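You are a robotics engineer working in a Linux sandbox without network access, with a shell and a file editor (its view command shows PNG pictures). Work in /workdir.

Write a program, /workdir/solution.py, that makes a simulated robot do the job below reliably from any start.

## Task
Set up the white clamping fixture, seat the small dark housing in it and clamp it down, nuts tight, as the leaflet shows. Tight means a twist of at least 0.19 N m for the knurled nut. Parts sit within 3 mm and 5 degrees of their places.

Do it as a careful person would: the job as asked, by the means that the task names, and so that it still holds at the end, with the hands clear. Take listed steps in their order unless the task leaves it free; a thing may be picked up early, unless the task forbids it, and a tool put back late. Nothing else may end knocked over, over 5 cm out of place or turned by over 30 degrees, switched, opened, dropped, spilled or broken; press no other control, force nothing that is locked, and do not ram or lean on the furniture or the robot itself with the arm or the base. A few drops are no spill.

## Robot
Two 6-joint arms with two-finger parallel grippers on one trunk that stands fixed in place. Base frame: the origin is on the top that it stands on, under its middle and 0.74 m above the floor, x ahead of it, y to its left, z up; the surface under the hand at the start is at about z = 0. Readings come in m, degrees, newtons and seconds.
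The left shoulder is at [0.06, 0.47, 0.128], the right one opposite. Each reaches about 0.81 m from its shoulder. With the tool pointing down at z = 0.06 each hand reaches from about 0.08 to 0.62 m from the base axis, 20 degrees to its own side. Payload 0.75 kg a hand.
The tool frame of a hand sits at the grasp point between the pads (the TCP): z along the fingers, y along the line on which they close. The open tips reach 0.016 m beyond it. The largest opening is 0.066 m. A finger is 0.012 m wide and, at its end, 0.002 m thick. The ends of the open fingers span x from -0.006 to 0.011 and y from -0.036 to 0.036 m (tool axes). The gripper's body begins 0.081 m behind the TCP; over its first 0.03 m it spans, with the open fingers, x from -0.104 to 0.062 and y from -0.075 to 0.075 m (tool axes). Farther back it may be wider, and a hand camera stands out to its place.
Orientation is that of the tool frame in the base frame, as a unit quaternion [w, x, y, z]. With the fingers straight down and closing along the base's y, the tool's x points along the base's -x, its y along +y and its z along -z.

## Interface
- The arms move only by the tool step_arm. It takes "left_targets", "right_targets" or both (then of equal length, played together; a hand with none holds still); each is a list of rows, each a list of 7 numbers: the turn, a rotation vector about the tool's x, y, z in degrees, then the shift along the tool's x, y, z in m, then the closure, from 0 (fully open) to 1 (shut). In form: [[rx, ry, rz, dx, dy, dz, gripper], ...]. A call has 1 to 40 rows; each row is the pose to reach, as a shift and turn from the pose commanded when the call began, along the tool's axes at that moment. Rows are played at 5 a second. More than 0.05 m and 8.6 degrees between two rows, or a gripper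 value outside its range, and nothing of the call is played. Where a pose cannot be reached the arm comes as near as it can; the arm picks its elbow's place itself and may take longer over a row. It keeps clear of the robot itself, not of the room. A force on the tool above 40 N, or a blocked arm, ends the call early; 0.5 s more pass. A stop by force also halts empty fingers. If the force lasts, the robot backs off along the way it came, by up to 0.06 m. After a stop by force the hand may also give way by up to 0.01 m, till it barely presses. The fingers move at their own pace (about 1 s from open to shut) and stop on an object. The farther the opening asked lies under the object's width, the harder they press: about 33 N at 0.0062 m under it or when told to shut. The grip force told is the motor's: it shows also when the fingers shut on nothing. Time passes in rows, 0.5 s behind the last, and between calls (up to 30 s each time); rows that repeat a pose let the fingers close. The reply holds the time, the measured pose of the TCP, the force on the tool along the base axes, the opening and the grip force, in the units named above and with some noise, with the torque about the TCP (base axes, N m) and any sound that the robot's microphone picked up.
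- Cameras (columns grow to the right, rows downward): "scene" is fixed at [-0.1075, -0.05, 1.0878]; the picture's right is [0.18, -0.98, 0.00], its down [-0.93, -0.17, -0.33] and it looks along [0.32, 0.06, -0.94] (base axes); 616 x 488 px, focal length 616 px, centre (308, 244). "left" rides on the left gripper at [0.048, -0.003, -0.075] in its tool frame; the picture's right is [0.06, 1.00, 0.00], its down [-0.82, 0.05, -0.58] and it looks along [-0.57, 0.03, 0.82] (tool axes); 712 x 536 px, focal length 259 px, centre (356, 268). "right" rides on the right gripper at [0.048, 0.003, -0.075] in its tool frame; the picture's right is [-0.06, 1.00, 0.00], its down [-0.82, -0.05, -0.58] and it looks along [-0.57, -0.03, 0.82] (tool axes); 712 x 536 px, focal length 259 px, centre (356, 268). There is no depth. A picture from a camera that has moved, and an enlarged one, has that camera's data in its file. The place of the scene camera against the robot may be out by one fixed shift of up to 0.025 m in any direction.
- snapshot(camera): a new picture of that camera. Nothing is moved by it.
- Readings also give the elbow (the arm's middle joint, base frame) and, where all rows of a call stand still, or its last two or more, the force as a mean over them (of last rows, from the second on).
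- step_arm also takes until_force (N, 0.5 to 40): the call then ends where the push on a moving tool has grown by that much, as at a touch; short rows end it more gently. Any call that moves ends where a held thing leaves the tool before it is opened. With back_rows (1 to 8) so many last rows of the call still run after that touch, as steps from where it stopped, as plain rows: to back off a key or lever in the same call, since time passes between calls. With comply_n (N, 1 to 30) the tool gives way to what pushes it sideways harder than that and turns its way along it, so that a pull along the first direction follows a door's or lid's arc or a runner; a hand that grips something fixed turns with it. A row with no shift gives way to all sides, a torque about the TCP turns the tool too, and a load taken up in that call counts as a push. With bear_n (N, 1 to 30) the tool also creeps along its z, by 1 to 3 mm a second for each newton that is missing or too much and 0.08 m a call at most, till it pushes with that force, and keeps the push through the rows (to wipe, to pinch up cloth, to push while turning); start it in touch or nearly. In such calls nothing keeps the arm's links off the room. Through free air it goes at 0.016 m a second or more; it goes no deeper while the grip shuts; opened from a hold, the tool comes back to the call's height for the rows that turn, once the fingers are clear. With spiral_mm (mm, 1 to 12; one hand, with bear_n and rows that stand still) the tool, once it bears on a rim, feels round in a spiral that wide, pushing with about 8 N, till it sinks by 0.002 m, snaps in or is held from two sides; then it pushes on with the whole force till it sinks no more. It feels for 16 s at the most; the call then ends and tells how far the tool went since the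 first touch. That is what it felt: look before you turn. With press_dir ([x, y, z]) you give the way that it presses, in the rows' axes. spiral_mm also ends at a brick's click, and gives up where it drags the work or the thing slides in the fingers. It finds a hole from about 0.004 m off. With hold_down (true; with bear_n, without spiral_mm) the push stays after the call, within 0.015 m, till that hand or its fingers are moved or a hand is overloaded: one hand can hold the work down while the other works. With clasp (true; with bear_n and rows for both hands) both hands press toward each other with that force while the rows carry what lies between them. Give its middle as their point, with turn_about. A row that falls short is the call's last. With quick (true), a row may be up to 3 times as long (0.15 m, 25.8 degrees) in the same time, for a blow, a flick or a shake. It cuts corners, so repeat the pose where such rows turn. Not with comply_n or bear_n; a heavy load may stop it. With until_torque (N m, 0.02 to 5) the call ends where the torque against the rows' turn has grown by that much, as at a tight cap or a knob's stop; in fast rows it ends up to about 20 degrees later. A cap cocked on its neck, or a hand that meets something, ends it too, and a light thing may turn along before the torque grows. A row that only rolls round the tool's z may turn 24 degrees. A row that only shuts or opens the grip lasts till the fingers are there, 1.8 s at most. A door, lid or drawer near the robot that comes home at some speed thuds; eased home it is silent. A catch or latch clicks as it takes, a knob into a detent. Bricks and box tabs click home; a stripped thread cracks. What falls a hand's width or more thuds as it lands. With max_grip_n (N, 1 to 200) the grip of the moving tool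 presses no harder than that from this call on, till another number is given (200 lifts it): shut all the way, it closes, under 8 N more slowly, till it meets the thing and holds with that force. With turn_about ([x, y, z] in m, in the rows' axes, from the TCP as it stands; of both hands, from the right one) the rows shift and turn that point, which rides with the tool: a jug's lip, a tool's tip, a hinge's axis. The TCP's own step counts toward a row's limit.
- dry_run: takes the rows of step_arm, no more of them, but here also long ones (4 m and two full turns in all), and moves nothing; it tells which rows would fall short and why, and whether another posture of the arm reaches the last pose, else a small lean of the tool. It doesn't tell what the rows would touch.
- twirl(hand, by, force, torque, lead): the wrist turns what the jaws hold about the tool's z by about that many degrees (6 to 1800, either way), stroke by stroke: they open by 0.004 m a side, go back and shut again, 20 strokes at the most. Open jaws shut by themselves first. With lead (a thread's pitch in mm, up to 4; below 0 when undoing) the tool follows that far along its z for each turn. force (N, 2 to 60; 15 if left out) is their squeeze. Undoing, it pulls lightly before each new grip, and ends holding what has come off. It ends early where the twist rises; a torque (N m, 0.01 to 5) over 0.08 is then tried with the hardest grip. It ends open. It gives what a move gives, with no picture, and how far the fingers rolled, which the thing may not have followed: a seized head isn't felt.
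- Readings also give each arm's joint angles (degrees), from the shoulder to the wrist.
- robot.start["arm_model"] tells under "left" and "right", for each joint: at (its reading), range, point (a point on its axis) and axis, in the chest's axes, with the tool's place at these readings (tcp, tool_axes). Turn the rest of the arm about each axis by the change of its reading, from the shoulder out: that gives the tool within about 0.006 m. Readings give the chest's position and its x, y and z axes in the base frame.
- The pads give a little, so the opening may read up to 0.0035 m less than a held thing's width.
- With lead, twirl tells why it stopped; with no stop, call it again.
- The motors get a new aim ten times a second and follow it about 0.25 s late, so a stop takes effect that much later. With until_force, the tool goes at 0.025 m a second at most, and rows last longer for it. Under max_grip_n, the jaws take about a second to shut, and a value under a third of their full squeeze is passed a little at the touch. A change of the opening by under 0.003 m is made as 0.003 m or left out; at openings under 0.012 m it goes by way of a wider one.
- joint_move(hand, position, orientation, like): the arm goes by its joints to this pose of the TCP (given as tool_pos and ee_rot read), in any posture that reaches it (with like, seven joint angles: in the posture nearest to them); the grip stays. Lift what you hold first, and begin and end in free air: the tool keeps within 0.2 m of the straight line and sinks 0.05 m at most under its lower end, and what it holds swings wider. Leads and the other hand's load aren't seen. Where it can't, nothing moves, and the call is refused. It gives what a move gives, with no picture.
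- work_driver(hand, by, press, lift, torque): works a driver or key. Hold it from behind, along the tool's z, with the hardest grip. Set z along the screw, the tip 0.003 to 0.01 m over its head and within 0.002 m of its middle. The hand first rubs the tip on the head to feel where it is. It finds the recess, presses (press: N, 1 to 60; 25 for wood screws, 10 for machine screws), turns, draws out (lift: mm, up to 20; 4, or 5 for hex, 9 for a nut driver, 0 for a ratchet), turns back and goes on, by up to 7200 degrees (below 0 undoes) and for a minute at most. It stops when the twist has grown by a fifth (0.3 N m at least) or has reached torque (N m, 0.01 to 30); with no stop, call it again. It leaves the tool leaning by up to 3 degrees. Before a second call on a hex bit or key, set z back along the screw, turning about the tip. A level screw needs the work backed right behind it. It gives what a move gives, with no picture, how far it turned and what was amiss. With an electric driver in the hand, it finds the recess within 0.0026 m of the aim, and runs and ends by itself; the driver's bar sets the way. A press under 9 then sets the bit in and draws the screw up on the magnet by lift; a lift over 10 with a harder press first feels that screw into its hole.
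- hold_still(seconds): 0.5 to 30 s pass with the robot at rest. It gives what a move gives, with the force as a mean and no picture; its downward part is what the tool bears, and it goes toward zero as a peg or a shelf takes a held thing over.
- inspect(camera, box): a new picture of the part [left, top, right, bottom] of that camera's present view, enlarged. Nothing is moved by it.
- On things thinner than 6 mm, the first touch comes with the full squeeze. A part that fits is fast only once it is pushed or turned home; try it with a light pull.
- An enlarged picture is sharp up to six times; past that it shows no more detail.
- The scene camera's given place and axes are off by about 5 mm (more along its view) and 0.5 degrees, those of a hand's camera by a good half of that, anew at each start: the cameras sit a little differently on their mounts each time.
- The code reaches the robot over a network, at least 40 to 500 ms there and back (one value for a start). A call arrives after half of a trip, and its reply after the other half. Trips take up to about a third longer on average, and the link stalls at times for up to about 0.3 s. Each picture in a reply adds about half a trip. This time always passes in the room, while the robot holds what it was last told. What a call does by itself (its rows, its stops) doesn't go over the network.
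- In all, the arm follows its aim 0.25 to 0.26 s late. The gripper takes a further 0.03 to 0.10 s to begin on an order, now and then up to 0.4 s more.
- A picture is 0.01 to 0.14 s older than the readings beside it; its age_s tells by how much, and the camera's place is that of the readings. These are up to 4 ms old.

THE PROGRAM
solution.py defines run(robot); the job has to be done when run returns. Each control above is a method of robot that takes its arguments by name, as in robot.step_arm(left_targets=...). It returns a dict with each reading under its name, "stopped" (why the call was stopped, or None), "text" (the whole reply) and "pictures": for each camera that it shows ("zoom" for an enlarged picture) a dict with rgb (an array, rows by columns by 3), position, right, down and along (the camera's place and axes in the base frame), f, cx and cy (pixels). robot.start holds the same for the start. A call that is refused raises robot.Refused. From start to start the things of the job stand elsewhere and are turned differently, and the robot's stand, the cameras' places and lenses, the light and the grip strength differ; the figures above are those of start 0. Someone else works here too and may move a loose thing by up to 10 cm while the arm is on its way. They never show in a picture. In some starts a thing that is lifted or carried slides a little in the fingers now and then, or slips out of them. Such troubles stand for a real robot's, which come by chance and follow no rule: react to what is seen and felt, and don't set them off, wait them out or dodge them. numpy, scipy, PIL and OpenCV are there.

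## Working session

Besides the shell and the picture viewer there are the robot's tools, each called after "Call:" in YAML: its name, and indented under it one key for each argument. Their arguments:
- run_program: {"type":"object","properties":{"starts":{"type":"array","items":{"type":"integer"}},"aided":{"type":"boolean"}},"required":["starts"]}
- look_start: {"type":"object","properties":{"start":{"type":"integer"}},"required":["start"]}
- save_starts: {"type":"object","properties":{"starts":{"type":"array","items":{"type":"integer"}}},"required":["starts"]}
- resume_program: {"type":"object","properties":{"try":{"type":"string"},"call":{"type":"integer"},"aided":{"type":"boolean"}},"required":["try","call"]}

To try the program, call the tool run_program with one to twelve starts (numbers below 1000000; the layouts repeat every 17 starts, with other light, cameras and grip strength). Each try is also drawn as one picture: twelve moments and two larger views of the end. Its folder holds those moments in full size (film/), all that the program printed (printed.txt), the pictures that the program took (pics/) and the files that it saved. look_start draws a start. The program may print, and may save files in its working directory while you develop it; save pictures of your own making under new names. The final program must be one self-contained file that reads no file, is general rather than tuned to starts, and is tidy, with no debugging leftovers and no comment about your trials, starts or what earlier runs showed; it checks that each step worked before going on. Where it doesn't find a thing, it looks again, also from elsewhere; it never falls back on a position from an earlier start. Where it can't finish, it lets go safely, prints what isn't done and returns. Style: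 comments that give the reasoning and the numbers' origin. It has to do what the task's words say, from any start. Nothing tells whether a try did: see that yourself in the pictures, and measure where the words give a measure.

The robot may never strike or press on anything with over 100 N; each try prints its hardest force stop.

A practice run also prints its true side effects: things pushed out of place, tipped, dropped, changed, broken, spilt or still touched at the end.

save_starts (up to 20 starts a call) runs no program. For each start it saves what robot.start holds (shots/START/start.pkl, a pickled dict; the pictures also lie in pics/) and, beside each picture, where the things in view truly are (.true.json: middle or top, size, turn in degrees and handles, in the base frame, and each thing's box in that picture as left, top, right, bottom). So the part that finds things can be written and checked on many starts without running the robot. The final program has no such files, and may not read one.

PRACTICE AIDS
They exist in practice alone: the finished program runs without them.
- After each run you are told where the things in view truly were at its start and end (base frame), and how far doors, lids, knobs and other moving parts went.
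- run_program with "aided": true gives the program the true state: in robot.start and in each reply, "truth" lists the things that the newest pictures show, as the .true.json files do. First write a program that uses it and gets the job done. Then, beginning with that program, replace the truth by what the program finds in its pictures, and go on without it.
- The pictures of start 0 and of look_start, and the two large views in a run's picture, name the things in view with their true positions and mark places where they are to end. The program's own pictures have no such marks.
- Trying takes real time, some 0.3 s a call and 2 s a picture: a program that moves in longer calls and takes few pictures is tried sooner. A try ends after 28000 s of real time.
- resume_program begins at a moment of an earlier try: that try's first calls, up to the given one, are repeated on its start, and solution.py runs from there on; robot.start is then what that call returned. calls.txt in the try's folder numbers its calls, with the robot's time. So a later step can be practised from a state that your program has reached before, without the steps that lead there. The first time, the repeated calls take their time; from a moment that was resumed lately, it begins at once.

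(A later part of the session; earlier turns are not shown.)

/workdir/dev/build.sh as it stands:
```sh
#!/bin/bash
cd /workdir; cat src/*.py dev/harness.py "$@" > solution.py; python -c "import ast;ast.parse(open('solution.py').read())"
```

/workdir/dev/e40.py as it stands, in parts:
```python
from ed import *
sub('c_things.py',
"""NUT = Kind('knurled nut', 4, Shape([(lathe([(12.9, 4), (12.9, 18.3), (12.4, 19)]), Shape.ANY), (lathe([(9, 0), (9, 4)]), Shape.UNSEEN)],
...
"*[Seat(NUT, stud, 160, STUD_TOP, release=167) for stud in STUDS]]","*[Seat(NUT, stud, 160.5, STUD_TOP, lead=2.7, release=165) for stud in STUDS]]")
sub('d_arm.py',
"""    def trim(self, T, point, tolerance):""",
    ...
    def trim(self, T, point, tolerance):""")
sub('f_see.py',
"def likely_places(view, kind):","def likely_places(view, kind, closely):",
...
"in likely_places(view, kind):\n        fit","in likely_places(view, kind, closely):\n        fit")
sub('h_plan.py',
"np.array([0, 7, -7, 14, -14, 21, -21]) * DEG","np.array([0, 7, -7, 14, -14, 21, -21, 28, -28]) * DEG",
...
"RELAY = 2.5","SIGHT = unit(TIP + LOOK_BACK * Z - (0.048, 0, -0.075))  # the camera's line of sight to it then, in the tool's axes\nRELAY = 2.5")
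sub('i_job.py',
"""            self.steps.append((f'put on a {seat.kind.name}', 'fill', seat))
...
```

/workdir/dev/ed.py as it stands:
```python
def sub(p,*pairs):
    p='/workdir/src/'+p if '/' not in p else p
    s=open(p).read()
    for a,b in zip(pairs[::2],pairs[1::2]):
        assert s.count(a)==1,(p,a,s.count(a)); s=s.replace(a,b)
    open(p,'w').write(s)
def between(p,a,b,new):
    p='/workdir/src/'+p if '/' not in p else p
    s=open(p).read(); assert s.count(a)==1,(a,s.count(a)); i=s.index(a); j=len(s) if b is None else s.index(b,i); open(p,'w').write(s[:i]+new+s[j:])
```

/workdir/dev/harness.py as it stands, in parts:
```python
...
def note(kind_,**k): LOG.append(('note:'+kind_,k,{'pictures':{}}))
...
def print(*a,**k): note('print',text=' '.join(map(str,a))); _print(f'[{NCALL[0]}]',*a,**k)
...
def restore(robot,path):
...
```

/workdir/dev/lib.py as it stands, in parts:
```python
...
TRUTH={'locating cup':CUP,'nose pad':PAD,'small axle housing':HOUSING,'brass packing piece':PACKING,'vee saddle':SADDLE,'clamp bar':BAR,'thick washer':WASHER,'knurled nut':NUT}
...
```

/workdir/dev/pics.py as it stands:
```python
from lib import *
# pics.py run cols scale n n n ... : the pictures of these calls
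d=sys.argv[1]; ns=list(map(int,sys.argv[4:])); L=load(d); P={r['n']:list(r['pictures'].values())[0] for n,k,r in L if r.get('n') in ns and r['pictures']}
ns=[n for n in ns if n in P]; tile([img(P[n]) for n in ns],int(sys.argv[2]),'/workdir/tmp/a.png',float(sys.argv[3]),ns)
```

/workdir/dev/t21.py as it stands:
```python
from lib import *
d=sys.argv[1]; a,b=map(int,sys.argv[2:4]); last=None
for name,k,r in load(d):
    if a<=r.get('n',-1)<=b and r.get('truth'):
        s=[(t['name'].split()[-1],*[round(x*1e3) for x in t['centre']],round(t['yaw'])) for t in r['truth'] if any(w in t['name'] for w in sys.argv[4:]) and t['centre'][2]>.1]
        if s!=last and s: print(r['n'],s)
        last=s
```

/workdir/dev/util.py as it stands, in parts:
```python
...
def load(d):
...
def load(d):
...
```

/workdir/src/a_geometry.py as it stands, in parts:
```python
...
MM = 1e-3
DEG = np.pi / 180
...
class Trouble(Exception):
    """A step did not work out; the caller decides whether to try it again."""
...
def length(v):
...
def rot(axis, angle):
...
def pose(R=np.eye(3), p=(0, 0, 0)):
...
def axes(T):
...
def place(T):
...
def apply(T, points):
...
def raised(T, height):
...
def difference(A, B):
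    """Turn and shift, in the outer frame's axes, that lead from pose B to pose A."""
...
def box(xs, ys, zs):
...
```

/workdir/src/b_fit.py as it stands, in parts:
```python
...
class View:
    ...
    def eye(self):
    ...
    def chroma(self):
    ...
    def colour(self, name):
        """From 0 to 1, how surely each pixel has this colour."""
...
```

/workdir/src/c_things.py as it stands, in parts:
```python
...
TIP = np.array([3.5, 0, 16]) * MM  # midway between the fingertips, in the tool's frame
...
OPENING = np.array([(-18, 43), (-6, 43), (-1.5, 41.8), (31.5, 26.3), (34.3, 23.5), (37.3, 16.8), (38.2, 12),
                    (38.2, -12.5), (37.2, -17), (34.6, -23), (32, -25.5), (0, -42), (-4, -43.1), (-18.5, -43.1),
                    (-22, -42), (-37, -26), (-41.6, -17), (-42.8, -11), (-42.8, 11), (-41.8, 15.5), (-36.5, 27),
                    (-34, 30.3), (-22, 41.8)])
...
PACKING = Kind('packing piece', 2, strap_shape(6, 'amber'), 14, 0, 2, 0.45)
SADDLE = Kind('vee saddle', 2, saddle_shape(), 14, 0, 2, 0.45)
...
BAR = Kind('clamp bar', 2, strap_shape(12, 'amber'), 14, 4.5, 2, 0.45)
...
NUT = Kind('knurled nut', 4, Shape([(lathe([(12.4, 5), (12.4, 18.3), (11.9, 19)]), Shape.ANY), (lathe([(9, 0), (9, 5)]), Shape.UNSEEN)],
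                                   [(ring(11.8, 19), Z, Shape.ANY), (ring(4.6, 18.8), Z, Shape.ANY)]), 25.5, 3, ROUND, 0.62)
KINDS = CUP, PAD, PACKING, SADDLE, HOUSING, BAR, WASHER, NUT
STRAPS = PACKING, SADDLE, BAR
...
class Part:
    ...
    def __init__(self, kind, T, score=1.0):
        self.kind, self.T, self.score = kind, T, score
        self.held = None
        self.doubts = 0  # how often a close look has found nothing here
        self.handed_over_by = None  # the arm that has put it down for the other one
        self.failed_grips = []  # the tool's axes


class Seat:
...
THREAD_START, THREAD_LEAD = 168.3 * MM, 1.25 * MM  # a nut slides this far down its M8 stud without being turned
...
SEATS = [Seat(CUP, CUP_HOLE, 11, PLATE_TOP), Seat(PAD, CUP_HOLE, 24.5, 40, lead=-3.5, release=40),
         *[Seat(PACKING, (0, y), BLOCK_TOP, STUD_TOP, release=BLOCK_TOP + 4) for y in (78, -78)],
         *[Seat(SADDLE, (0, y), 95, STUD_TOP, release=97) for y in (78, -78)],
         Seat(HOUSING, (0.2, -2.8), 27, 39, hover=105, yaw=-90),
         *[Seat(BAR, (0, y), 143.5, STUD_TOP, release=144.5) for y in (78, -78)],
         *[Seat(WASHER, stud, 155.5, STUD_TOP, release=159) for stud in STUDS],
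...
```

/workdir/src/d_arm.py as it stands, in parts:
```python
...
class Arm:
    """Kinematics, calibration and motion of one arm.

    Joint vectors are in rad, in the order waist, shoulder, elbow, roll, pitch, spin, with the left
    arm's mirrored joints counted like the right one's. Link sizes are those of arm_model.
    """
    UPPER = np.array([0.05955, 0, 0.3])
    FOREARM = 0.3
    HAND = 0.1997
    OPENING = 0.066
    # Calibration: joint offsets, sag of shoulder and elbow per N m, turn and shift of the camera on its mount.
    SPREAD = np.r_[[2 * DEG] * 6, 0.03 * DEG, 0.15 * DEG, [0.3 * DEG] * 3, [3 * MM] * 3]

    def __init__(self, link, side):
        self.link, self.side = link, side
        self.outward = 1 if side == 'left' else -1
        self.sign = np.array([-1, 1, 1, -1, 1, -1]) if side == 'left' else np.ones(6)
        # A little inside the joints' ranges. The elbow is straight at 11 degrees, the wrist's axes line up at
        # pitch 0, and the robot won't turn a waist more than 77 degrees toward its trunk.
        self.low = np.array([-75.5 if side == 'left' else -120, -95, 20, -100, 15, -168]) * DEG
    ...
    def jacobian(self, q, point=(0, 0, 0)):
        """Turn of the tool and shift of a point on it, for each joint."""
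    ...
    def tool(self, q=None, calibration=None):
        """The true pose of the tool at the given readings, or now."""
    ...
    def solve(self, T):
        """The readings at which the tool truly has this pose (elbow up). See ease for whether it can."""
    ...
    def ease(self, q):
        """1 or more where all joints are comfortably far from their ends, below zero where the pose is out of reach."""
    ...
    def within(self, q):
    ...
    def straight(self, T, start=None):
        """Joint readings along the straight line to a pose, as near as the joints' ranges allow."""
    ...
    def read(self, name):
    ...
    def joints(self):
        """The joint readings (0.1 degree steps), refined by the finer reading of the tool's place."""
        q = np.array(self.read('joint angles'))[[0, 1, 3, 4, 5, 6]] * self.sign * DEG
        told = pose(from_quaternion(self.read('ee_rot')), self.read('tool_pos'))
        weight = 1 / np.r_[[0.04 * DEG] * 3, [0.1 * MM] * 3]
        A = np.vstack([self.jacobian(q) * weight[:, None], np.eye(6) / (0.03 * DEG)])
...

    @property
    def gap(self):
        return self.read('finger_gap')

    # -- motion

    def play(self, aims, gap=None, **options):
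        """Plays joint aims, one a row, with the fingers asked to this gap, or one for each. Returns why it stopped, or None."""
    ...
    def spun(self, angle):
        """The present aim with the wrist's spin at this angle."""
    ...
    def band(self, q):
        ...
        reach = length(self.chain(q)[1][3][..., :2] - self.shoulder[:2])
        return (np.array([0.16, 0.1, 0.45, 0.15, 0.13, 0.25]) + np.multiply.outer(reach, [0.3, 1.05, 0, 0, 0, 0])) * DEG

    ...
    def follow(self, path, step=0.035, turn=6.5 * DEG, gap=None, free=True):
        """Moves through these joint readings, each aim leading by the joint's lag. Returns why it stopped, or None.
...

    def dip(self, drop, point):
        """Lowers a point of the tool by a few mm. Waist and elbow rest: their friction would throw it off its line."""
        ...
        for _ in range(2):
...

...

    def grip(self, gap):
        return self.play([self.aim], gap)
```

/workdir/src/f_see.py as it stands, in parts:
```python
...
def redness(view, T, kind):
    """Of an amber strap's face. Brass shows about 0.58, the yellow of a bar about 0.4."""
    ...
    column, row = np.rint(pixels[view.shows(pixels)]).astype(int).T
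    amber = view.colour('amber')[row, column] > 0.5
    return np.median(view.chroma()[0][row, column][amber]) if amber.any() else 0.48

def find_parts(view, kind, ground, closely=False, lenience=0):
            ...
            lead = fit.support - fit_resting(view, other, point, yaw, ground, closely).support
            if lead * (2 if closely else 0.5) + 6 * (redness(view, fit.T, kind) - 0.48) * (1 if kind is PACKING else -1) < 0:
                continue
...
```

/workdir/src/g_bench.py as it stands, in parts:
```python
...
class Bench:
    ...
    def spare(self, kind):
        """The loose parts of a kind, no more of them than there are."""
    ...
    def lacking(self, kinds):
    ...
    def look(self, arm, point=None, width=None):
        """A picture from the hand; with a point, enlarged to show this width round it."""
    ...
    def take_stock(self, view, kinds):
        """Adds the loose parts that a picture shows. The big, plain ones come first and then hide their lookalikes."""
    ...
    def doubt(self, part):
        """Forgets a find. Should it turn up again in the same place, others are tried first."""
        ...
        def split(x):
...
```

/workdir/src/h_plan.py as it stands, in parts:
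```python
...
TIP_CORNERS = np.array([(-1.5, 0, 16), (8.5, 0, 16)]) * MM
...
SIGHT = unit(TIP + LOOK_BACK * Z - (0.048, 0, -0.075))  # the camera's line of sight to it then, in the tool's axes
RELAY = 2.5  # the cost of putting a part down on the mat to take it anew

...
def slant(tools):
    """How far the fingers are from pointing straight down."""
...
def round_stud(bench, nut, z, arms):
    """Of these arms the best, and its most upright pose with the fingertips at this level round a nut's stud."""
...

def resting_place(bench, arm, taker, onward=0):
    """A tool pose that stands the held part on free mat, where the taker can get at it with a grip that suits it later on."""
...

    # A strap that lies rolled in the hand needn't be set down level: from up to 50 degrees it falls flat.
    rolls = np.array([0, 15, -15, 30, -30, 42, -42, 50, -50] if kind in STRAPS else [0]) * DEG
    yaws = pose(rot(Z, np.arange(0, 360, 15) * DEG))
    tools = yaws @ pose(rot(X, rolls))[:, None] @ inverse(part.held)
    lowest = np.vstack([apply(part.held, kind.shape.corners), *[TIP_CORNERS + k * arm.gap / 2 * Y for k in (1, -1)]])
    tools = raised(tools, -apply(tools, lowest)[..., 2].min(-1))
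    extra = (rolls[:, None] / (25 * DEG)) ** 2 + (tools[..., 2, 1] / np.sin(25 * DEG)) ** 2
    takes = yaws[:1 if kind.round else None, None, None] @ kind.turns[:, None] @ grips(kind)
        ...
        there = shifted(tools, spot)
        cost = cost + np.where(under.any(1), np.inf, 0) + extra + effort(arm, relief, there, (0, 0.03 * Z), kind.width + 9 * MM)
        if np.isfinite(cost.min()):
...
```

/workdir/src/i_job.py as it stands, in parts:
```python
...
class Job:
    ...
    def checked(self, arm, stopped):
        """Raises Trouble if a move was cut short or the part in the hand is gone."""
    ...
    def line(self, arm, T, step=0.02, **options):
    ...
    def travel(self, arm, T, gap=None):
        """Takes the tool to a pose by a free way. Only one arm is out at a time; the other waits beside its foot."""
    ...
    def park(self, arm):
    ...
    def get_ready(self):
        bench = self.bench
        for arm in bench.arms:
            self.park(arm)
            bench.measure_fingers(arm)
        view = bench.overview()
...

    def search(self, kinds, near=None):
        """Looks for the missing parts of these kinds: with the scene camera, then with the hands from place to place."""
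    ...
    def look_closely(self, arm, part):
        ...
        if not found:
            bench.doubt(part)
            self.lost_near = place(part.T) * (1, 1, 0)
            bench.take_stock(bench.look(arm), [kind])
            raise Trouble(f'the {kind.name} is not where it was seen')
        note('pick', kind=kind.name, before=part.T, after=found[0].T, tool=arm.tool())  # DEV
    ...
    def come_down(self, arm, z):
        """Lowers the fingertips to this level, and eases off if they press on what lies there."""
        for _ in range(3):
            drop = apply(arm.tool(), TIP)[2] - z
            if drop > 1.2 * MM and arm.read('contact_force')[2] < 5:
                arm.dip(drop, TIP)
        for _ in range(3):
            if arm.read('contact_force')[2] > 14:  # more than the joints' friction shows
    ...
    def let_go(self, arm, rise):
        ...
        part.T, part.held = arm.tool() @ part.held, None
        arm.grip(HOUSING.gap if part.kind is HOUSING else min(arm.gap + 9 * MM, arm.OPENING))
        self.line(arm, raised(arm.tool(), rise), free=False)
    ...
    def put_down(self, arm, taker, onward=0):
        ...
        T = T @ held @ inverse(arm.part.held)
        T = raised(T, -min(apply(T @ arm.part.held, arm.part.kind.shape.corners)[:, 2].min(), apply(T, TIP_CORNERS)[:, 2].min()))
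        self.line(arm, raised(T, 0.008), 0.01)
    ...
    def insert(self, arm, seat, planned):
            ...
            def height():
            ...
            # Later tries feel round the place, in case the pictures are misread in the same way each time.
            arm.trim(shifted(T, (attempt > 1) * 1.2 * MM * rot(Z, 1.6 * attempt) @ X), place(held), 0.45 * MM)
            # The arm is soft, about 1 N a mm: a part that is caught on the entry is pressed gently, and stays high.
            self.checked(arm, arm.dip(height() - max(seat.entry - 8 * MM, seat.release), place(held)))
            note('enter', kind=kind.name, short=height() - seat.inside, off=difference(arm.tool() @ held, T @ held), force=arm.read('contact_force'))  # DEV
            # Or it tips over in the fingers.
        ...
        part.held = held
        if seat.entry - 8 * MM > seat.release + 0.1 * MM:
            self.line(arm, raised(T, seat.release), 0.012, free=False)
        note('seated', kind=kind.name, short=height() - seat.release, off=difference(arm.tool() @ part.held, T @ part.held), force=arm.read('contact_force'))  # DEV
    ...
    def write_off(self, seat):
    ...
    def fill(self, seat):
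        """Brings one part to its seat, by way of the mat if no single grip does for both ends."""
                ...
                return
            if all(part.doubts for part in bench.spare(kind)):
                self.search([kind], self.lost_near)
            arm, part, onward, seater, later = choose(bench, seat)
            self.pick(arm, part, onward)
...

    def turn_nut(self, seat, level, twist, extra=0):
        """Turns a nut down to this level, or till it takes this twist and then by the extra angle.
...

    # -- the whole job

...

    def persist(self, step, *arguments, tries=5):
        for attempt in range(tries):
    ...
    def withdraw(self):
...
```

```bash
cd /workdir/dev; python pics.py 021_start4 3 0.55 144 158 168 181 195 216; python t21.py 021_start10 640 760 nut | cut -c1-200 | awk 'NR%2==0' | tail -32; grep -l "^\[.*step (" ../runs/01[345]*/printed.txt | head
```

```text
641 [('nut', 341, -339, 175, 29), ('nut', 399, -339, 171, 166), ('nut', 399, -183, 171, 138)]
643 [('nut', 341, -339, 174, 75), ('nut', 399, -339, 171, 166), ('nut', 399, -183, 171, 138)]
645 [('nut', 341, -339, 173, 120), ('nut', 399, -339, 171, 166), ('nut', 399, -183, 171, 138)]
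647 [('nut', 341, -339, 172, 164), ('nut', 399, -339, 171, 166), ('nut', 399, -183, 171, 138)]
649 [('nut', 341, -339, 171, -149), ('nut', 399, -339, 171, 166), ('nut', 399, -183, 171, 138)]
651 [('nut', 341, -339, 171, 168), ('nut', 399, -339, 171, 166), ('nut', 399, -183, 171, 138)]
664 [('nut', 341, -339, 170, -120), ('nut', 399, -339, 171, 166), ('nut', 399, -183, 170, -150)]
678 [('nut', 341, -339, 170, -120), ('nut', 399, -339, 171, 38), ('nut', 399, -183, 170, -150)]
698 [('nut', 341, -339, 170, -121), ('nut', 399, -339, 171, 39), ('nut', 399, -183, 170, -150)]
727 [('nut', 341, -339, 170, -121), ('nut', 399, -339, 170, 4), ('nut', 399, -183, 170, -148)]
754 [('nut', 341, -339, 170, -120), ('nut', 399, -339, 170, -13), ('nut', 399, -183, 170, -148)]
```

View /workdir/tmp/a.png

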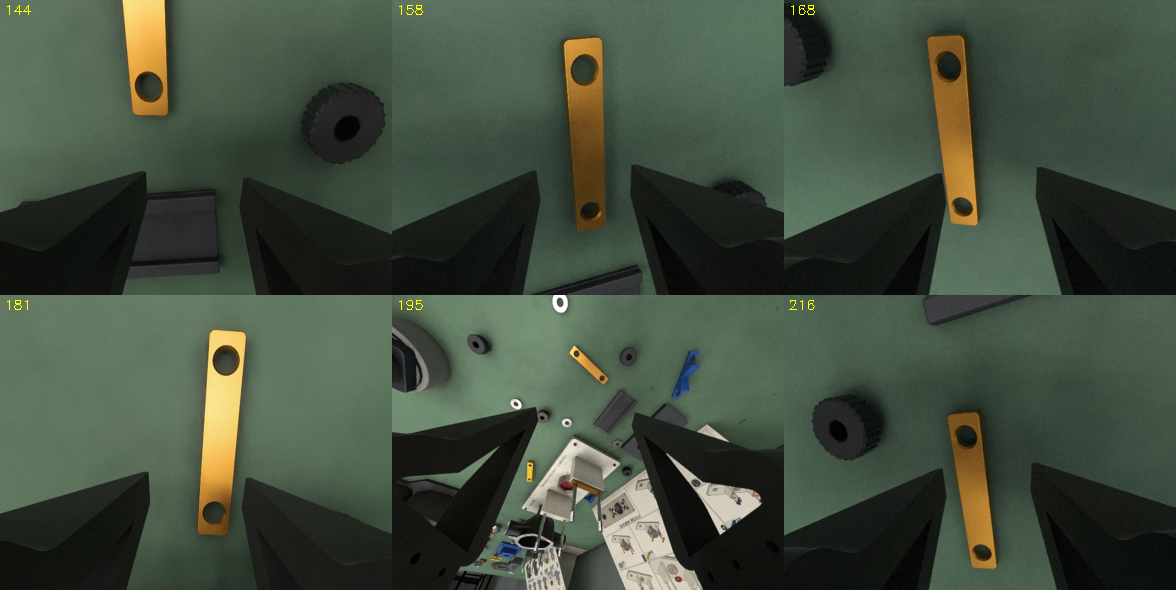

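```bash
cd /workdir/dev; cat > e41.py <<'EOF'
from ed import *
between('d_arm.py',"    def dip(self","    def grip(self",'''    def lower(self, point, z, tolerance):
        """Lowers a point of the tool by a few mm to this level, or till it meets something.

        Waist and elbow rest, as their friction would throw it off its line. Where the shoulder stops short with
        nothing under the tool, its aim is put further ahead.
        """
        T, moving = self.tool(), [1, 3, 4, 5]
        T = raised(T, z - apply(T, point)[2])
        for _ in range(4):
            q = self.joints()
            for _ in range(2):
                error = np.r_[difference(T, self.tool(q))[2], apply(T, point) - apply(self.tool(q), point)]
                q[moving] += np.linalg.solve(self.jacobian(q, point)[2:, moving], error)
            if self.ease(q) < 0 or length(difference(self.tool(q), T)[:3]) > 4 * DEG:
                q = self.straight(T)[-1]
            stopped = self.follow([q], 0.004, free=False)
            note('lower', short=(apply(self.tool(), point)[2] - z) / MM, F=self.read('contact_force')[2])  # DEV
            if stopped or apply(self.tool(), point)[2] < z + tolerance or self.read('contact_force')[2] > self.TOUCH:
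                return stopped
            self.bias[1] += min((q - self.joints())[1], 0.35 * DEG)
        return None

    def trim(self, T, point, tolerance):
        """Brings a point of the tool over where it is at pose T. The wrist alone does it: its friction costs least."""
        for _ in range(5):
            q = self.joints()
            error = np.r_[difference(T, self.tool(q))[2], (apply(T, point) - apply(self.tool(q), point))[:2]]
            note('trim', error=error)  # DEV
            if length(error[1:]) < tolerance and abs(error[0]) < tolerance / 0.04:
                break
            scale = np.array([0.04, 1, 1])  # a turn counts as much as it moves the end of a strap
            A = np.vstack([self.jacobian(q, point)[2:5, 3:] * scale[:, None], 0.008 * np.eye(3)])
            q[3:] += np.clip(np.linalg.lstsq(A, np.r_[error * scale, 0, 0, 0], rcond=None)[0], -2 * DEG, 2 * DEG)
            if self.follow([self.within(q)], free=False):
                break
            self.bias[3:] += 0.5 * np.clip(q - self.joints(), -0.4 * DEG, 0.4 * DEG)[3:]

''')
sub('d_arm.py',
"    OPENING = 0.066\n","    OPENING = 0.066\n    TOUCH = 3.5  # N; at rest the joints' friction shows less than this in the upward force\n",
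"np.array([0.16, 0.1, 0.45, 0.15, 0.13, 0.25]) + np.multiply.outer(reach, [0.3, 1.05, 0, 0, 0, 0])","np.array([0.16, 0.12, 0.45, 0.13, 0.11, 0.25]) + np.multiply.outer(reach, [0.3, 1.25, 0, 0, 0, 0])",
"""    # -- motion
""","""    @property
    def twist(self):
        \"\"\"The torque against a clockwise turn of the tool.\"\"\"
        return -self.tool()[:3, 2] @ self.read('moment')

    # -- motion
""")
sub('f_see.py',
"""    amber = view.colour('amber')[row, column] > 0.5
    return np.median(view.chroma()[0][row, column][amber]) if amber.any() else 0.48""",
"""    amber = (view.colour('amber')[row, column] > 0.5) & (view.smooth[row, column, 0] < 235)  # glare cuts the red off
    return np.median(view.chroma()[0][row, column][amber]) if amber.sum() > 5 else 0.48""",
"""            if lead * (2 if closely""","""            note('amber', kind=kind.name, T=fit.T, lead=lead, red=redness(view, fit.T, kind), closely=closely, support=fit.support)  # DEV
            if lead * (2 if closely""")
sub('h_plan.py',
"rolls = np.array([0, 15, -15, 30, -30, 42, -42, 50, -50] if kind in STRAPS else [0]) * DEG",
"rolls = np.array({PACKING: [0, 15, -15, 30, -30, 42, -42, 52, -52], BAR: [0, 15, -15, 30, -30], SADDLE: [0, 12, -12]}.get(kind, [0])) * DEG",
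"    # A strap that lies rolled in the hand needn't be set down level: from up to 50 degrees it falls flat.","    # A strap that lies rolled in the hand needn't be set down level: from well under its tipping angle it falls flat.",
"""    lowest = np.vstack([apply(part.held, kind.shape.corners), *[TIP_CORNERS + k * arm.gap / 2 * Y for k in (1, -1)]])
    tools = raised(tools, -apply(tools, lowest)[..., 2].min(-1))
""","""    tools = raised(tools, -apply(tools, lowest_points(arm))[..., 2].min(-1))
""",
"(0, 0.03 * Z), kind.width + 9 * MM)","(0, 0.03 * Z), arm.gap + LET_GO)",
"def resting_place(",'''def lowest_points(arm):
    """What may meet the mat as a part is put down: its corners and the opened fingertips, in the tool's frame."""
    part = arm.part
    return np.vstack([apply(part.held, part.kind.shape.corners), *[TIP_CORNERS + k * (arm.gap + LET_GO) * Y for k in (0.5, -0.5)]])


def resting_place(''',
"RELAY = 2.5","LET_GO = 9 * MM  # by how much the fingers open to let go\nRELAY = 2.5")
sub('i_job.py',
"min(arm.gap + 9 * MM, arm.OPENING)","min(arm.gap + LET_GO, arm.OPENING)",
"T = raised(T, -min(apply(T @ arm.part.held, arm.part.kind.shape.corners)[:, 2].min(), apply(T, TIP_CORNERS)[:, 2].min()))","T = raised(T, -apply(T, lowest_points(arm))[:, 2].min())",
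"""        for _ in range(3):
            drop = apply(arm.tool(), TIP)[2] - z
            if drop > 1.2 * MM and arm.read('contact_force')[2] < 5:
                arm.dip(drop, TIP)
""","""        self.checked(arm, arm.lower(TIP, z, 1.2 * MM))
""",
"""            self.checked(arm, arm.dip(height() - max(seat.entry - 8 * MM, seat.release), place(held)))
""","""            depth = max(seat.entry - 8 * MM, seat.release)
            self.checked(arm, arm.lower(place(held), (T @ held)[2, 3] + depth, seat.inside - depth - 0.5 * MM))
""",
"        if seat.entry - 8 * MM > seat.release + 0.1 * MM:\n","        if depth > seat.release + 0.1 * MM:\n",
"place(held), 0.45 * MM)","place(held), 0.5 * MM)",
"""            if all(part.doubts for part in bench.spare(kind)):
                self.search([kind], self.lost_near)
""","""            if self.lost_near is not None or all(part.doubts for part in bench.spare(kind)):
                self.search([kind])
""",
"    def search(self, kinds, near=None):","    def search(self, kinds):",
"""        bench = self.bench
        for arm in bench.arms:
            self.park(arm)
        for point in box((0.12, 0.42)""","""        bench, near, self.lost_near = self.bench, self.lost_near, None
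        for arm in bench.arms:
            self.park(arm)
        for point in box((0.12, 0.42)""",
"""            bench.doubt(part)
            self.lost_near = place(part.T) * (1, 1, 0)
            bench.take_stock(bench.look(arm), [kind])
""","""            bench.doubt(part)
            bench.take_stock(bench.look(arm), [kind])
            self.lost_near = place(part.T) * (1, 1, 0) if bench.lacking([kind]) else None
""",
"*arguments, tries=5)","*arguments, tries=8)")
between('i_job.py',"    def turn_nut(self","    # -- the whole job",'''    def wind(self, arm, seat, level, step):
        """Turns a nut down to this level, by this angle a row, or till it begins to bear.

        The wrist alone turns, stroke by stroke, while the nut slides down between the pads. (The robot's own twirl
        lets this soft arm sink with every stroke.) The turns, counted from the thread's start, tell the nut's
        height better than a picture from above.
        """
        nut, end = self.seated[seat], 160 * DEG
        while nut.T[2, 3] > level + 0.05 * MM and not nut.bears:
            self.checked(arm, arm.play([arm.aim] + [arm.spun(-end)] * 3, [NUT.gap] * 3 + [0]))
            if arm.gap < NUT.width / 2 and nut.T[2, 3] > THREAD_START - THREAD_LEAD:
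                self.write_off(seat)
            self.check_nut_grip(arm)
            stroke = min(2 * np.pi * (nut.T[2, 3] - level) / THREAD_LEAD, 2 * end)
            stopped = arm.play(np.linspace(arm.aim, arm.spun(stroke - end), 2 + int(stroke / step))[1:], until_torque=0.18)
            nut.T = raised(nut.T, -THREAD_LEAD * (arm.joints()[5] + end) / (2 * np.pi))
            note('stroke', z=nut.T[2, 3] / MM, tip=apply(arm.tool(), TIP * Z) / MM, slant=slant(arm.tool()) / DEG, gap=arm.gap / MM, F=arm.read('contact_force'), M=arm.twist, stopped=stopped and stopped[:30])  # DEV
            nut.bears = 'torque' in (stopped or '') and nut.T[2, 3] < seat.T[2, 3] + 4 * MM
            self.checked(arm, None if nut.bears else stopped)

    def check_nut_grip(self, arm):
        if abs(arm.gap - NUT.width) > 5 * MM:
            raise Trouble(f'the fingers shut to {arm.gap / MM:.0f} mm on a nut')

    def draw_tight(self, arm):
        """Turns the nut between the fingers in small steps till it is tight. Returns the angle that took, or infinity.

        A stop on torque comes so late that the fingers would roll off a tight nut; so the twist is read at rest.
        """
        self.checked(arm, arm.play([arm.aim, arm.spun(-60 * DEG), arm.spun(-50 * DEG), arm.spun(-50 * DEG)], NUT.gap))
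        friction = arm.twist
        self.checked(arm, arm.grip(0))
        self.check_nut_grip(arm)
        for angle in np.arange(1, 25) * 4 * DEG:
            self.checked(arm, arm.play([arm.spun(angle - 50 * DEG)] * 2))
            note('step', angle=angle / DEG, spin=arm.joints()[5] / DEG + 50, twist=arm.twist - friction, friction=friction, gap=arm.gap / MM, F=arm.read('contact_force'), yaw=[t['yaw'] for t in self.link.state.get('truth', []) if 'nut' in t['name'] and length(t['centre'] - place(arm.tool())) < 0.03])  # DEV
            if arm.twist - friction > 0.45 or arm.gap < 0.022:
                return angle
        return np.inf

    def turn_nut(self, seat, level, firmly):
        """Turns a nut down to this level; firmly: and draws it tight if it bears. Returns the angle that this last took."""
        nut, angle = self.seated[seat], np.inf
        arm, T = round_stud(self.bench, nut, THREAD_START - MM, self.bench.arms)
        _, above = round_stud(self.bench, nut, THREAD_START + NUT.height + 8 * MM, [arm])
        self.travel(arm, above, NUT.gap)
        arm.trim(above, TIP * Z, 1.2 * MM)
        self.line(arm, T, 0.008)
        arm.trim(T, 0.008 * Z, 0.7 * MM)
        self.wind(arm, seat, level, (10 if firmly else 23) * DEG)
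        if firmly and nut.bears:
            angle = self.draw_tight(arm)
        arm.grip(NUT.gap)
        self.checked(arm, arm.follow(arm.straight(pose(axes(above) @ rot(Z, arm.joints()[5] - arm.solve(above)[5]), place(above))), 0.015, free=False))
        note('nut', k=SEATS.index(seat) - 13, z=nut.T[2, 3] / MM, angle=angle / DEG, bears=nut.bears)  # DEV
        return angle

    def screw_on(self, seat):
        """Puts a nut on and runs it down to just over its washer."""
        self.fill(seat)
        self.turn_nut(seat, seat.T[2, 3] + MM, False)

    def tighten(self):
        """The bars rock on the housing, and the housing on its soft pad. So the nuts are drawn down crosswise,
        a millimetre a round, till none of them gives any more."""
        seats = [SEATS[k] for k in (-4, -1, -3, -2)]
        for depth in np.arange(8) * MM:
            if max([self.turn_nut(seat, seat.T[2, 3] - depth, True) for seat in seats]) < 25 * DEG:
                return
        raise Trouble('the nuts do not get tight')

''')
sub('c_things.py',"        self.failed_grips = []  # the tool's axes\n","        self.failed_grips = []  # the tool's axes\n        self.bears = False  # of a nut: it has come down on its washer\n")
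EOF
python e41.py; python show.py 021_start10 0 1000 checkpoint | tail -3
cat > x3.py <<'EOF'
def _run(robot):
    job=restore(robot,'/workdir/runs/021_start10/state_653.pz')
    for p in job.bench.placed: p.bears=False
    seats = [SEATS[k] for k in (-4, -1, -3, -2)]
    for depth in np.arange(3) * MM:
        [job.turn_nut(seat, seat.T[2, 3] - depth, True) for seat in seats]
    job.withdraw()
EOF
ls ../runs/021_start10/state_6*
```

```text
551 checkpoint put on a knurled nut left 3 t 1159.5
652 checkpoint tighten the nuts left 2 t 1377.4
757 checkpoint take the hands away left 1 t 1634.9
../runs/021_start10/state_652.pz
```

```bash
cd /workdir/dev; sed -i 's/state_653/state_652/' x3.py; ./build.sh dev/x3.py
```

```text
(no output)
```

Call:
resume_program:
  try: "021_start10"
  call: 652
  aided: true

```text
start 10: the program ran to its end; ended at 1819 s after 254 calls; force stops 0; side effects: none; picture: runs/022_start10/film.png
truly, at the start (base frame, m): locating cup middle [0.063, -0.165, 0.015], turned -72.0 degrees; nose pad middle [0.45, -0.005, 0.024], turned -90.0 degrees; small axle housing middle [0.359, -0.422, 0.068], turned 0.0 degrees; brass packing piece middle [0.248, -0.055, 0.003], turned -72.0 degrees; vee saddle middle [0.209, -0.159, 0.012], turned -2.0 degrees; clamp bar middle [0.226, -0.527, 0.006], turned -135.0 degrees; brass packing piece middle [0.298, 0.012, 0.003], turned -82.0 degrees; vee saddle middle [0.468, -0.16, 0.012], turned 12.0 degrees; clamp bar middle [0.474, -0.309, 0.006], turned 49.0 degrees; thick washer middle [0.379, 0.067, 0.003], turned 87.0 degrees; thick washer middle [0.218, 0.046, 0.003], turned -20.0 degrees; thick washer middle [0.334, 0.098, 0.003], turned 127.0 degrees; thick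 washer middle [0.164, -0.282, 0.003], turned 20.0 degrees; knurled nut middle [0.139, 0.055, 0.01], turned 52.0 degrees; knurled nut middle [0.162, -0.107, 0.01], turned 11.0 degrees; knurled nut middle [0.243, -0.242, 0.01], turned -51.0 degrees
truly, at the end (base frame, m): locating cup middle [0.362, -0.27, 0.026], turned 31.0 degrees; nose pad middle [0.362, -0.269, 0.025], turned -159.0 degrees; small axle housing middle [0.37, -0.264, 0.087], turned -89.0 degrees; brass packing piece middle [0.37, -0.339, 0.092], turned -90.0 degrees; vee saddle middle [0.371, -0.339, 0.107], turned -90.0 degrees; clamp bar middle [0.37, -0.183, 0.149], turned -90.0 degrees; vee saddle middle [0.37, -0.184, 0.107], turned 90.0 degrees; clamp bar middle [0.37, -0.34, 0.15], turned 90.0 degrees; thick washer middle [0.398, -0.34, 0.159], turned -23.0 degrees; thick washer middle [0.34, -0.34, 0.158], turned 80.0 degrees; knurled nut middle [0.341, -0.339, 0.17], turned -131.0 degrees; knurled nut middle [0.399, -0.339, 0.171], turned 46.0 degrees; knurled nut middle [0.399, -0.183, 0.17], turned -154.0 degrees; knurled nut middle [0.341, -0.183, 0.17], turned -56.0 degrees; pinion gear middle [0.345, -0.621, 0.024], turned 180.0 degrees; pinion gear middle [0.42, -0.621, 0.024], turned 180.0 degrees
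```

```bash
cd /workdir/dev; cat > t44.py <<'EOF'
from lib import *
n=0; row=[]
for name,k,r in load(sys.argv[1]):
    n=r.get('n',n)
    if name=='note:step': row.append(k)
    if name=='note:stroke' and k['stopped']: print('   stop at',round(k['z'],2),'M',round(k['M'],2),'gap',k['gap'])
    if name=='note:nut':
        if row: print(n,'nut',k['k'],'fr %.2f'%row[0]['friction'],'tw',' '.join('%.0f'%(100*s['twist']) for s in row),'| spin %.0f/%.0f'%(row[-1]['spin'],row[-1]['angle']),'gap',' '.join('%.1f'%s['gap'] for s in row[-2:]),'yaw',row[0]['yaw'],row[-1]['yaw'],'F',row[-1]['F'])
        else: print(n,'nut',k['k'],'z %.1f'%k['z'],k['bears'])
        row=[]
EOF
python t44.py 022_start10
```

```text
662 nut 0 z 160.5 False
669 nut 3 z 160.5 False
   stop at 160.52 M -0.16 gap 23.099999999999998
701 nut 1 fr 0.04 tw 16 19 19 22 26 27 26 27 31 36 34 30 34 33 13 17 4 12 22 29 31 23 17 | spin 91/92 gap 22.2 21.9 yaw [] [] F [-9.8, -6.6, 0.1]
   stop at 161.46 M -0.26 gap 23.2
734 nut 2 fr -0.02 tw 21 22 22 28 32 23 32 31 31 36 36 34 29 33 35 32 39 43 39 42 45 41 39 36 | spin 94/96 gap 24.4 24.4 yaw [148.0] [68.0] F [-4.4, -1.6, 1.4]
   stop at 160.44 M -0.2 gap 23.2
759 nut 0 fr 0.07 tw 40 34 29 31 1 24 8 21 25 36 27 22 24 -16 | spin 55/56 gap 22.1 21.0 yaw [-151.0] [-154.0] F [-13.6, -11.6, 1.8]
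   stop at 160.44 M -0.19 gap 23.099999999999998
784 nut 3 fr 0.03 tw 36 43 39 40 8 12 12 22 21 14 38 16 40 22 | spin 55/56 gap 22.1 21.5 yaw [-121.0] [-126.0] F [-14.7, -7.3, 7.0]
804 nut 1 fr 0.06 tw 42 37 35 31 7 5 8 21 31 36 29 10 | spin 47/48 gap 22.2 21.7 yaw [] [] F [-9.8, -10.2, 0.3]
835 nut 2 fr 0.04 tw 20 20 16 14 -9 -4 4 22 27 33 37 36 38 38 24 12 11 15 23 29 36 14 19 13 | spin 96/96 gap 22.1 21.6 yaw [68.0] [54.0] F [-12.5, -3.5, 1.5]
843 nut 0 fr 0.03 tw 40 47 | spin 7/8 gap 23.2 23.6 yaw [-154.0] [-154.0] F [0.8, -0.4, -0.4]
864 nut 3 fr 0.05 tw 24 36 38 33 31 31 23 18 16 20 14 37 38 35 26 | spin 59/60 gap 22.1 21.7 yaw [-126.0] [-131.0] F [-13.3, -6.4, 5.0]
883 nut 1 fr 0.05 tw 42 37 40 6 26 4 14 23 37 18 20 9 | spin 47/48 gap 22.1 21.7 yaw [] [] F [-8.1, -10.0, 2.6]
905 nut 2 fr 0.03 tw 43 37 37 38 39 32 23 15 16 24 27 35 23 38 24 | spin 59/60 gap 22.1 21.5 yaw [52.0] [45.0] F [-13.2, -6.0, 5.6]
```

```bash
cd /workdir/dev; python - <<'EOF'
from ed import *
between('i_job.py',"        for angle in np.arange(1, 25) * 4 * DEG:","    def turn_nut(","""        most = 0
        for angle in np.arange(1, 25) * 4 * DEG:
            self.checked(arm, arm.play([arm.spun(angle - 50 * DEG)] * 2))
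            twist = arm.twist - friction
            most = max(most, twist)
            note('step', angle=angle / DEG, spin=arm.joints()[5] / DEG + 50, twist=twist, friction=friction, gap=arm.gap / MM, F=arm.read('contact_force'), yaw=[t['yaw'] for t in self.link.state.get('truth', []) if 'nut' in t['name'] and length(t['centre'] - place(arm.tool())) < 0.03])  # DEV
            # 0.19 N m are asked for, and the reading is good to some 0.03. Where the twist falls again, the pads slip.
            if twist > 0.28 or twist < most - 0.09:
                return angle if most > 0.24 else np.inf
        return np.inf

""")
sub('i_job.py',"for seat in seats]) < 25 * DEG","for seat in seats]) < 14 * DEG")
EOF
python show.py 021_start10 551 632 pick grip load plan enter print | cut -c1-120 | head -30; python t21.py 021_start10 558 580 nut | cut -c1-150 | awk '{print $1, $2,$3,$4,$5,$6}' | tr '\n' ' ';  python show.py 021_start10 355 368 load enter print | cut -c1-120; python pics.py 021_start10 3 0.5 $(python show.py 021_start10 551 632 load | awk '{print $1}' | sed -n '1p;2p;3p;9p' | tr '\n' ' ') 363 365
```

```text
553 pick knurled nut moved (-0.7,-0.3,-4.6)(0.1,-0.8,0.1) at (138,50,0) slant 18
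556 grip knurled nut off (-0.8,0.4,-0.2)(-0.1,0.4,0.0) gap 23.2 F 33.3 [-0.6, 0.8, 2.4]
559 load knurled nut change (1.9,-2.2,4.4)(0.6,-0.8,-1.8) sup 0.94 gap 23.2
559 plan knurled nut right cost 1.5 relay 2.6 slant 20
561 load knurled nut change (-7.0,-0.2,0.5)(0.6,1.8,-0.6) sup 0.92 gap 23.2
564 enter knurled nut short 2.5 off (0.1,1.8,-0.4)(1.7,0.1,12.3) F [-4.0, -3.0, 11.3]
566 load knurled nut change (2.1,1.2,3.6)(0.6,-0.8,-0.2) sup 0.94 gap 23.2
572 enter knurled nut short 2.2 off (0.3,1.7,0.1)(0.5,0.6,12.0) F [-2.5, -2.2, 8.4]
574 load knurled nut change (-3.6,-2.9,-0.7)(-1.0,0.8,1.3) sup 0.98 gap 23.2
579 enter knurled nut short 6.4 off (0.4,2.1,-0.2)(-1.1,0.3,16.2) F [-4.4, -2.6, 14.2]
581 load knurled nut change (4.3,1.8,-2.5)(0.6,-0.7,0.3) sup 0.98 gap 23.2
587 enter knurled nut short 1.5 off (-0.2,1.6,0.2)(0.5,0.3,11.3) F [-3.6, -3.3, 9.8]
589 load knurled nut change (-4.4,-1.7,-1.2)(-0.7,1.3,1.2) sup 0.99 gap 23.2
595 enter knurled nut short 3.1 off (0.3,1.4,-0.2)(1.9,0.1,12.9) F [-3.7, -4.0, 13.4]
597 load knurled nut change (4.5,2.3,2.8)(0.4,-1.3,0.6) sup 0.98 gap 23.2
602 enter knurled nut short 1.9 off (-0.0,1.8,-0.8)(0.7,0.9,11.7) F [-4.0, -2.8, 10.3]
603 print Trying again: the knurled nut does not go in.
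606 load knurled nut change (-0.1,-15.0,-1.6)(-6.5,0.2,2.4) sup 0.95 gap 23.2
612 pick knurled nut moved (0.5,-0.1,78.4)(-0.7,7.2,3.2) at (199,-263,3) slant 0
617 grip knurled nut off (-1.5,1.3,-0.2)(-0.2,0.7,-0.1) gap 23.1 F 32.9 [-1.2, -1.4, 0.0]
620 load knurled nut change (1.9,-3.4,-1.6)(-1.0,-0.3,2.1) sup 0.87 gap 23.1
620 plan knurled nut right cost 0.1 relay 2.6 slant 3
622 load knurled nut change (-0.0,3.5,0.3)(0.7,0.1,-0.3) sup 0.91 gap 23.1
627 enter knurled nut short -1.0 off (-0.7,2.1,0.1)(-0.1,0.4,8.8) F [-4.0, -2.1, 4.2]
628 load knurled nut change (-2.9,5.5,0.7)(4.1,0.5,-3.8) sup 0.78 gap 23.2
558 [('nut', 399, -339, 171, 166), 560 [('nut', 340, -339, 193, -19), 562 [('nut', 340, -340, 193, -19), 563 [('nut', 340, -339, 183, -20), 564 [('nut', 341, -339, 179, -20), 565 [('nut', 342, -340, 189, -20), 567 [('nut', 342, -340, 190, -20), 568 [('nut', 340, -341, 181, -20), 569 [('nut', 340, -340, 181, -20), 570 [('nut', 341, -340, 181, -20), 571 [('nut', 340, -340, 181, -20), 572 [('nut', 341, -339, 178, -20), 573 [('nut', 340, -338, 190, -20), 576 [('nut', 339, -340, 182, -20), 577 [('nut', 337, -340, 182, -20), 578 [('nut', 338, -340, 182, -20), 579 [('nut', 339, -339, 182, -20), 580 [('nut', 338, -340, 192, -20), 355 load thick washer change (-2.3,-10.4,0.6)(-2.5,0.1,1.1) sup 0.94 gap 20.6
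357 load thick washer change (-1.1,7.5,-1.4)(0.8,0.3,-1.2) sup 0.83 gap 20.6
362 enter thick washer short -3.8 off (-0.7,2.1,-0.1)(-0.1,-0.3,9.2) F [-1.2, -0.4, -0.6]
363 load thick washer change (5.2,12.0,4.1)(1.8,-0.4,-2.2) sup 0.85 gap 20.6
365 load thick washer change (1.9,-4.3,1.5)(-0.7,-0.2,0.6) sup 0.84 gap 20.6
366 print Trying again: the thick washer has turned in the fingers.
```

View /workdir/tmp/a.png

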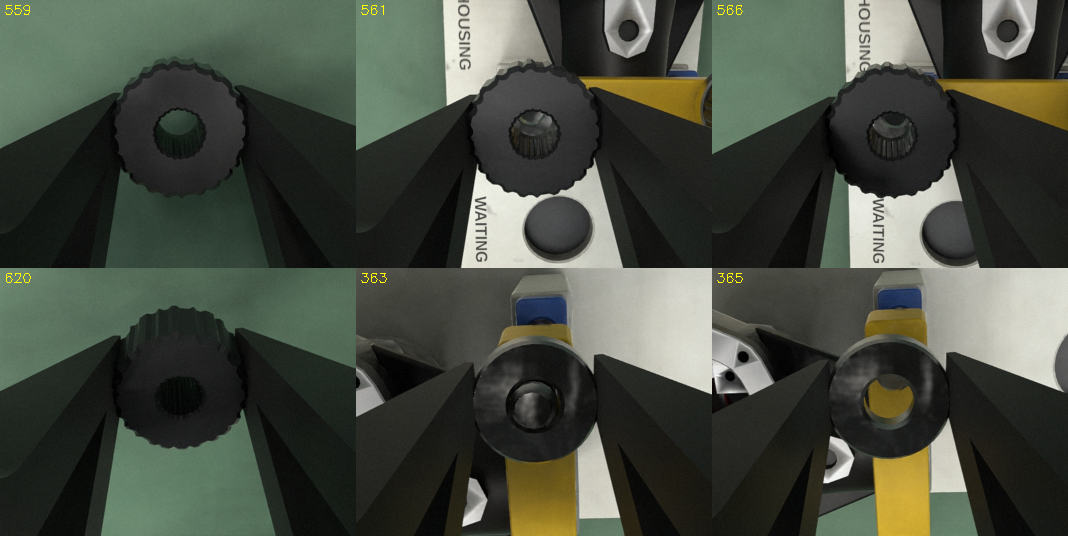

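```bash
cd /workdir/dev; cat t31.py; cat > t45.py <<'EOF'
from trace import *
# height of a held part as the program believed it at 'enter', against the truth
for d in sys.argv[1:]:
    L=load(d); truth=[]; n=0; out=[]; pend=None; sl=0
    for name,k,r in L:
        n=r.get('n',n)
        if r.get('truth'): truth=r['truth']
        if name=='note:aim': sl=slant(k['T'])/DEG; T=k['T']
        if name=='note:enter' and k['kind'] not in('nose pad',):
            kind=[x for x in KINDS if x.name==k['kind']][0]; seat=[s for s in SEATS if s.kind is kind][0]
            c=[t for t in truth if TRUTH.get(t['name']) is kind and length((np.array(t['centre'])-place(T))[:2])<.06]
            if c:
                t=max(c,key=lambda t:t['centre'][2]); z=t['centre'][2]-kind.height/2; mine=seat.T[2,3]+k['off'][5]
                out.append(f"{kind.name.split()[-1][:3]}{n}:s{sl:.0f} e{(mine-z)/MM:+.1f} z{(z-seat.T[2,3]-seat.entry)/MM:+.1f} F{k['force'][2]:.0f}")
    print(d,' | '.join(out))
EOF
python t45.py 021_start7 021_start10 021_start11 021_start13
```

```text
from lib import *
from show import f
import collections
R=collections.defaultdict(list); P=collections.defaultdict(list)
for d in sys.argv[1:]:
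    fresh=False
    for name,k,r in load(d):
        if name=='note:grip': fresh=True
        if name=='note:pick': P[k['kind']].append(k['after'][2,3])
        if name=='note:load' and fresh:
            fresh=False; R[k['kind']].append(np.r_[difference(k['after'],k['before'])[3:],k['support']*MM])
for k,v in R.items():
    v=np.array(v); p=np.array(P[k]); p=p[p<.006]; print(k,len(v),'mean',f(np.median(v,0),n=2),'sd',f(v.std(0)),'pick z',f(np.median(p)),f(p.std()))
    if 'nut' in k or 'washer' in k: print(f(v[:,2]))
021_start7 cup62:s13 e+0.1 z-1.3 F-2 | cup68:s11 e+0.6 z+0.7 F-2 | cup76:s11 e+0.9 z-1.3 F-4 | cup84:s11 e+1.1 z-6.3 F-2 | pie156:s16 e+1.0 z-6.0 F-0 | pie195:s1 e-0.3 z-6.0 F-2 | sad218:s10 e+0.0 z-7.0 F0 | sad256:s3 e-0.2 z-4.0 F1 | sad264:s0 e-0.5 z-3.0 F1 | sad272:s0 e-0.1 z-1.0 F4 | sad280:s2 e-0.3 z-0.0 F5 | sad288:s0 e-1.1 z-6.0 F0 | hou310:s10 e-1.2 z-1.8 F-6 | hou316:s10 e-1.0 z+1.2 F-5 | hou325:s10 e-1.4 z-1.8 F-4 | hou334:s10 e-1.2 z-1.8 F-6 | hou343:s10 e-1.3 z-4.8 F-9 | bar399:s12 e+1.5 z-3.0 F-4 | bar407:s12 e+1.2 z-1.0 F-3 | bar415:s12 e+0.9 z-6.0 F0 | bar440:s3 e+0.7 z-8.0 F-2 | was469:s12 e-0.0 z-10.5 F-0 | was495:s6 e+1.5 z-7.5 F-0 | was520:s1 e-0.0 z-6.5 F-2 | was564:s3 e-0.8 z-6.5 F-1 | nut652:s13 e-1.5 z-0.5 F2 | nut659:s12 e-1.1 z-1.5 F-1 | nut667:s13 e-1.6 z-0.5 F0 | nut675:s12 e-1.6 z-0.5 F0 | nut683:s13 e-1.7 z-1.5 F-0 | nut727:s10 e-0.6 z-4.5 F-2 | nut786:s3 e-0.2 z-4.5 F1
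021_start10 cup70:s11 e+0.4 z-8.3 F-0 | pie134:s2 e+0.3 z-6.0 F0 | pie156:s0 e-0.8 z-6.0 F-1 | sad184:s9 e-0.8 z-7.0 F1 | sad216:s1 e+0.9 z-8.0 F-1 | hou240:s10 e-1.3 z-4.8 F-6 | bar262:s1 e-0.4 z-7.0 F-1 | bar286:s10 e-0.3 z-7.0 F-2 | was311:s5 e-1.5 z-5.5 F-1 | was338:s7 e+1.3 z-6.5 F0 | was362:s16 e+0.2 z-8.5 F-1 | was388:s2 e+1.9 z-8.5 F-0 | was414:s15 e+0.9 z-8.5 F-1 | nut437:s1 e-0.1 z-4.5 F2 | nut524:s6 e+0.5 z-4.5 F1 | nut564:s21 e+3.3 z-3.5 F11 | nut572:s20 e+4.0 z-4.5 F8 | nut579:s23 e+4.2 z-0.5 F14 | nut587:s20 e+3.3 z-4.5 F10 | nut595:s23 e+3.9 z-3.5 F13 | nut602:s20 e+3.7 z-4.5 F10 | nut627:s0 e+0.8 z-4.5 F4
021_start11 cup56:s12 e+1.2 z-8.3 F-3 | pie139:s7 e-1.7 z-7.0 F0 | pie181:s1 e+1.4 z-8.0 F-2 | sad208:s19 e-0.8 z-0.0 F6 | sad214:s19 e-0.1 z-2.0 F4 | sad222:s19 e-0.5 z-0.0 F0 | sad231:s18 e+0.5 z-0.0 F-1 | sad239:s18 e+1.1 z-2.0 F1 | sad247:s18 e-0.1 z-1.0 F2
021_start13 cup55:s12 e+0.5 z-7.3 F-2 | pie118:s1 e-0.5 z-6.0 F-1 | pie155:s7 e+0.3 z-7.0 F-2 | sad184:s1 e+0.0 z-7.0 F-1 | sad224:s6 e-0.0 z-1.0 F2 | sad231:s6 e-0.3 z-1.0 F-0 | sad240:s2 e-1.2 z-1.0 F7 | sad248:s1 e-0.2 z-1.0 F3 | sad255:s2 e-0.4 z-4.0 F-1 | sad263:s1 e-0.9 z-2.0 F-0 | sad288:s7 e-0.7 z-2.0 F3 | sad295:s7 e-0.4 z-2.0 F4 | sad303:s8 e-1.0 z-0.0 F6 | sad312:s8 e-0.0 z-1.0 F-0 | sad320:s7 e-0.6 z-3.0 F-1 | sad328:s8 e-0.5 z-2.0 F1 | sad355:s5 e-0.5 z-9.0 F-0 | hou380:s19 e-0.7 z-1.8 F-6 | hou389:s19 e-1.0 z-1.8 F-6 | hou398:s19 e-0.4 z+0.2 F-7 | hou405:s19 e-0.3 z+0.2 F-7 | hou414:s19 e-0.2 z-0.8 F-7 | hou422:s19 e-1.0 z-0.8 F-4 | hou450:s19 e-0.7 z-0.8 F-6 | hou459:s19 e-0.8 z-0.8 F-5 | hou468:s19 e-0.8 z+0.2 F-6 | hou476:s19 e-0.7 z+0.2 F-7 | hou483:s19 e-0.2 z-0.8 F-3 | hou491:s19 e-0.1 z-0.8 F-7 | hou517:s19 e-1.8 z+2.2 F-6 | hou526:s19 e-1.0 z+0.2 F-6 | hou535:s19 e-0.8 z-0.8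 F-6 | hou544:s19 e-1.0 z-0.8 F-6 | hou553:s18 e-0.8 z+0.2 F-6 | hou561:s18 e-1.4 z+0.2 F-7 | hou587:s18 e-0.8 z+0.2 F-6 | hou596:s17 e-0.7 z+2.2 F-6 | hou605:s18 e-0.8 z+3.2 F-7 | hou614:s18 e-0.8 z-0.8 F-5 | hou622:s18 e-0.1 z+0.2 F-6 | hou631:s18 e-0.9 z+1.2 F-7 | hou657:s19 e-0.5 z-1.8 F-6 | hou666:s19 e-0.1 z-0.8 F-7 | hou675:s19 e-0.6 z-0.8 F-5 | hou684:s19 e-0.7 z+1.2 F-9 | hou692:s19 e-0.3 z+2.2 F-6 | hou701:s19 e-0.6 z-1.8 F-6
```

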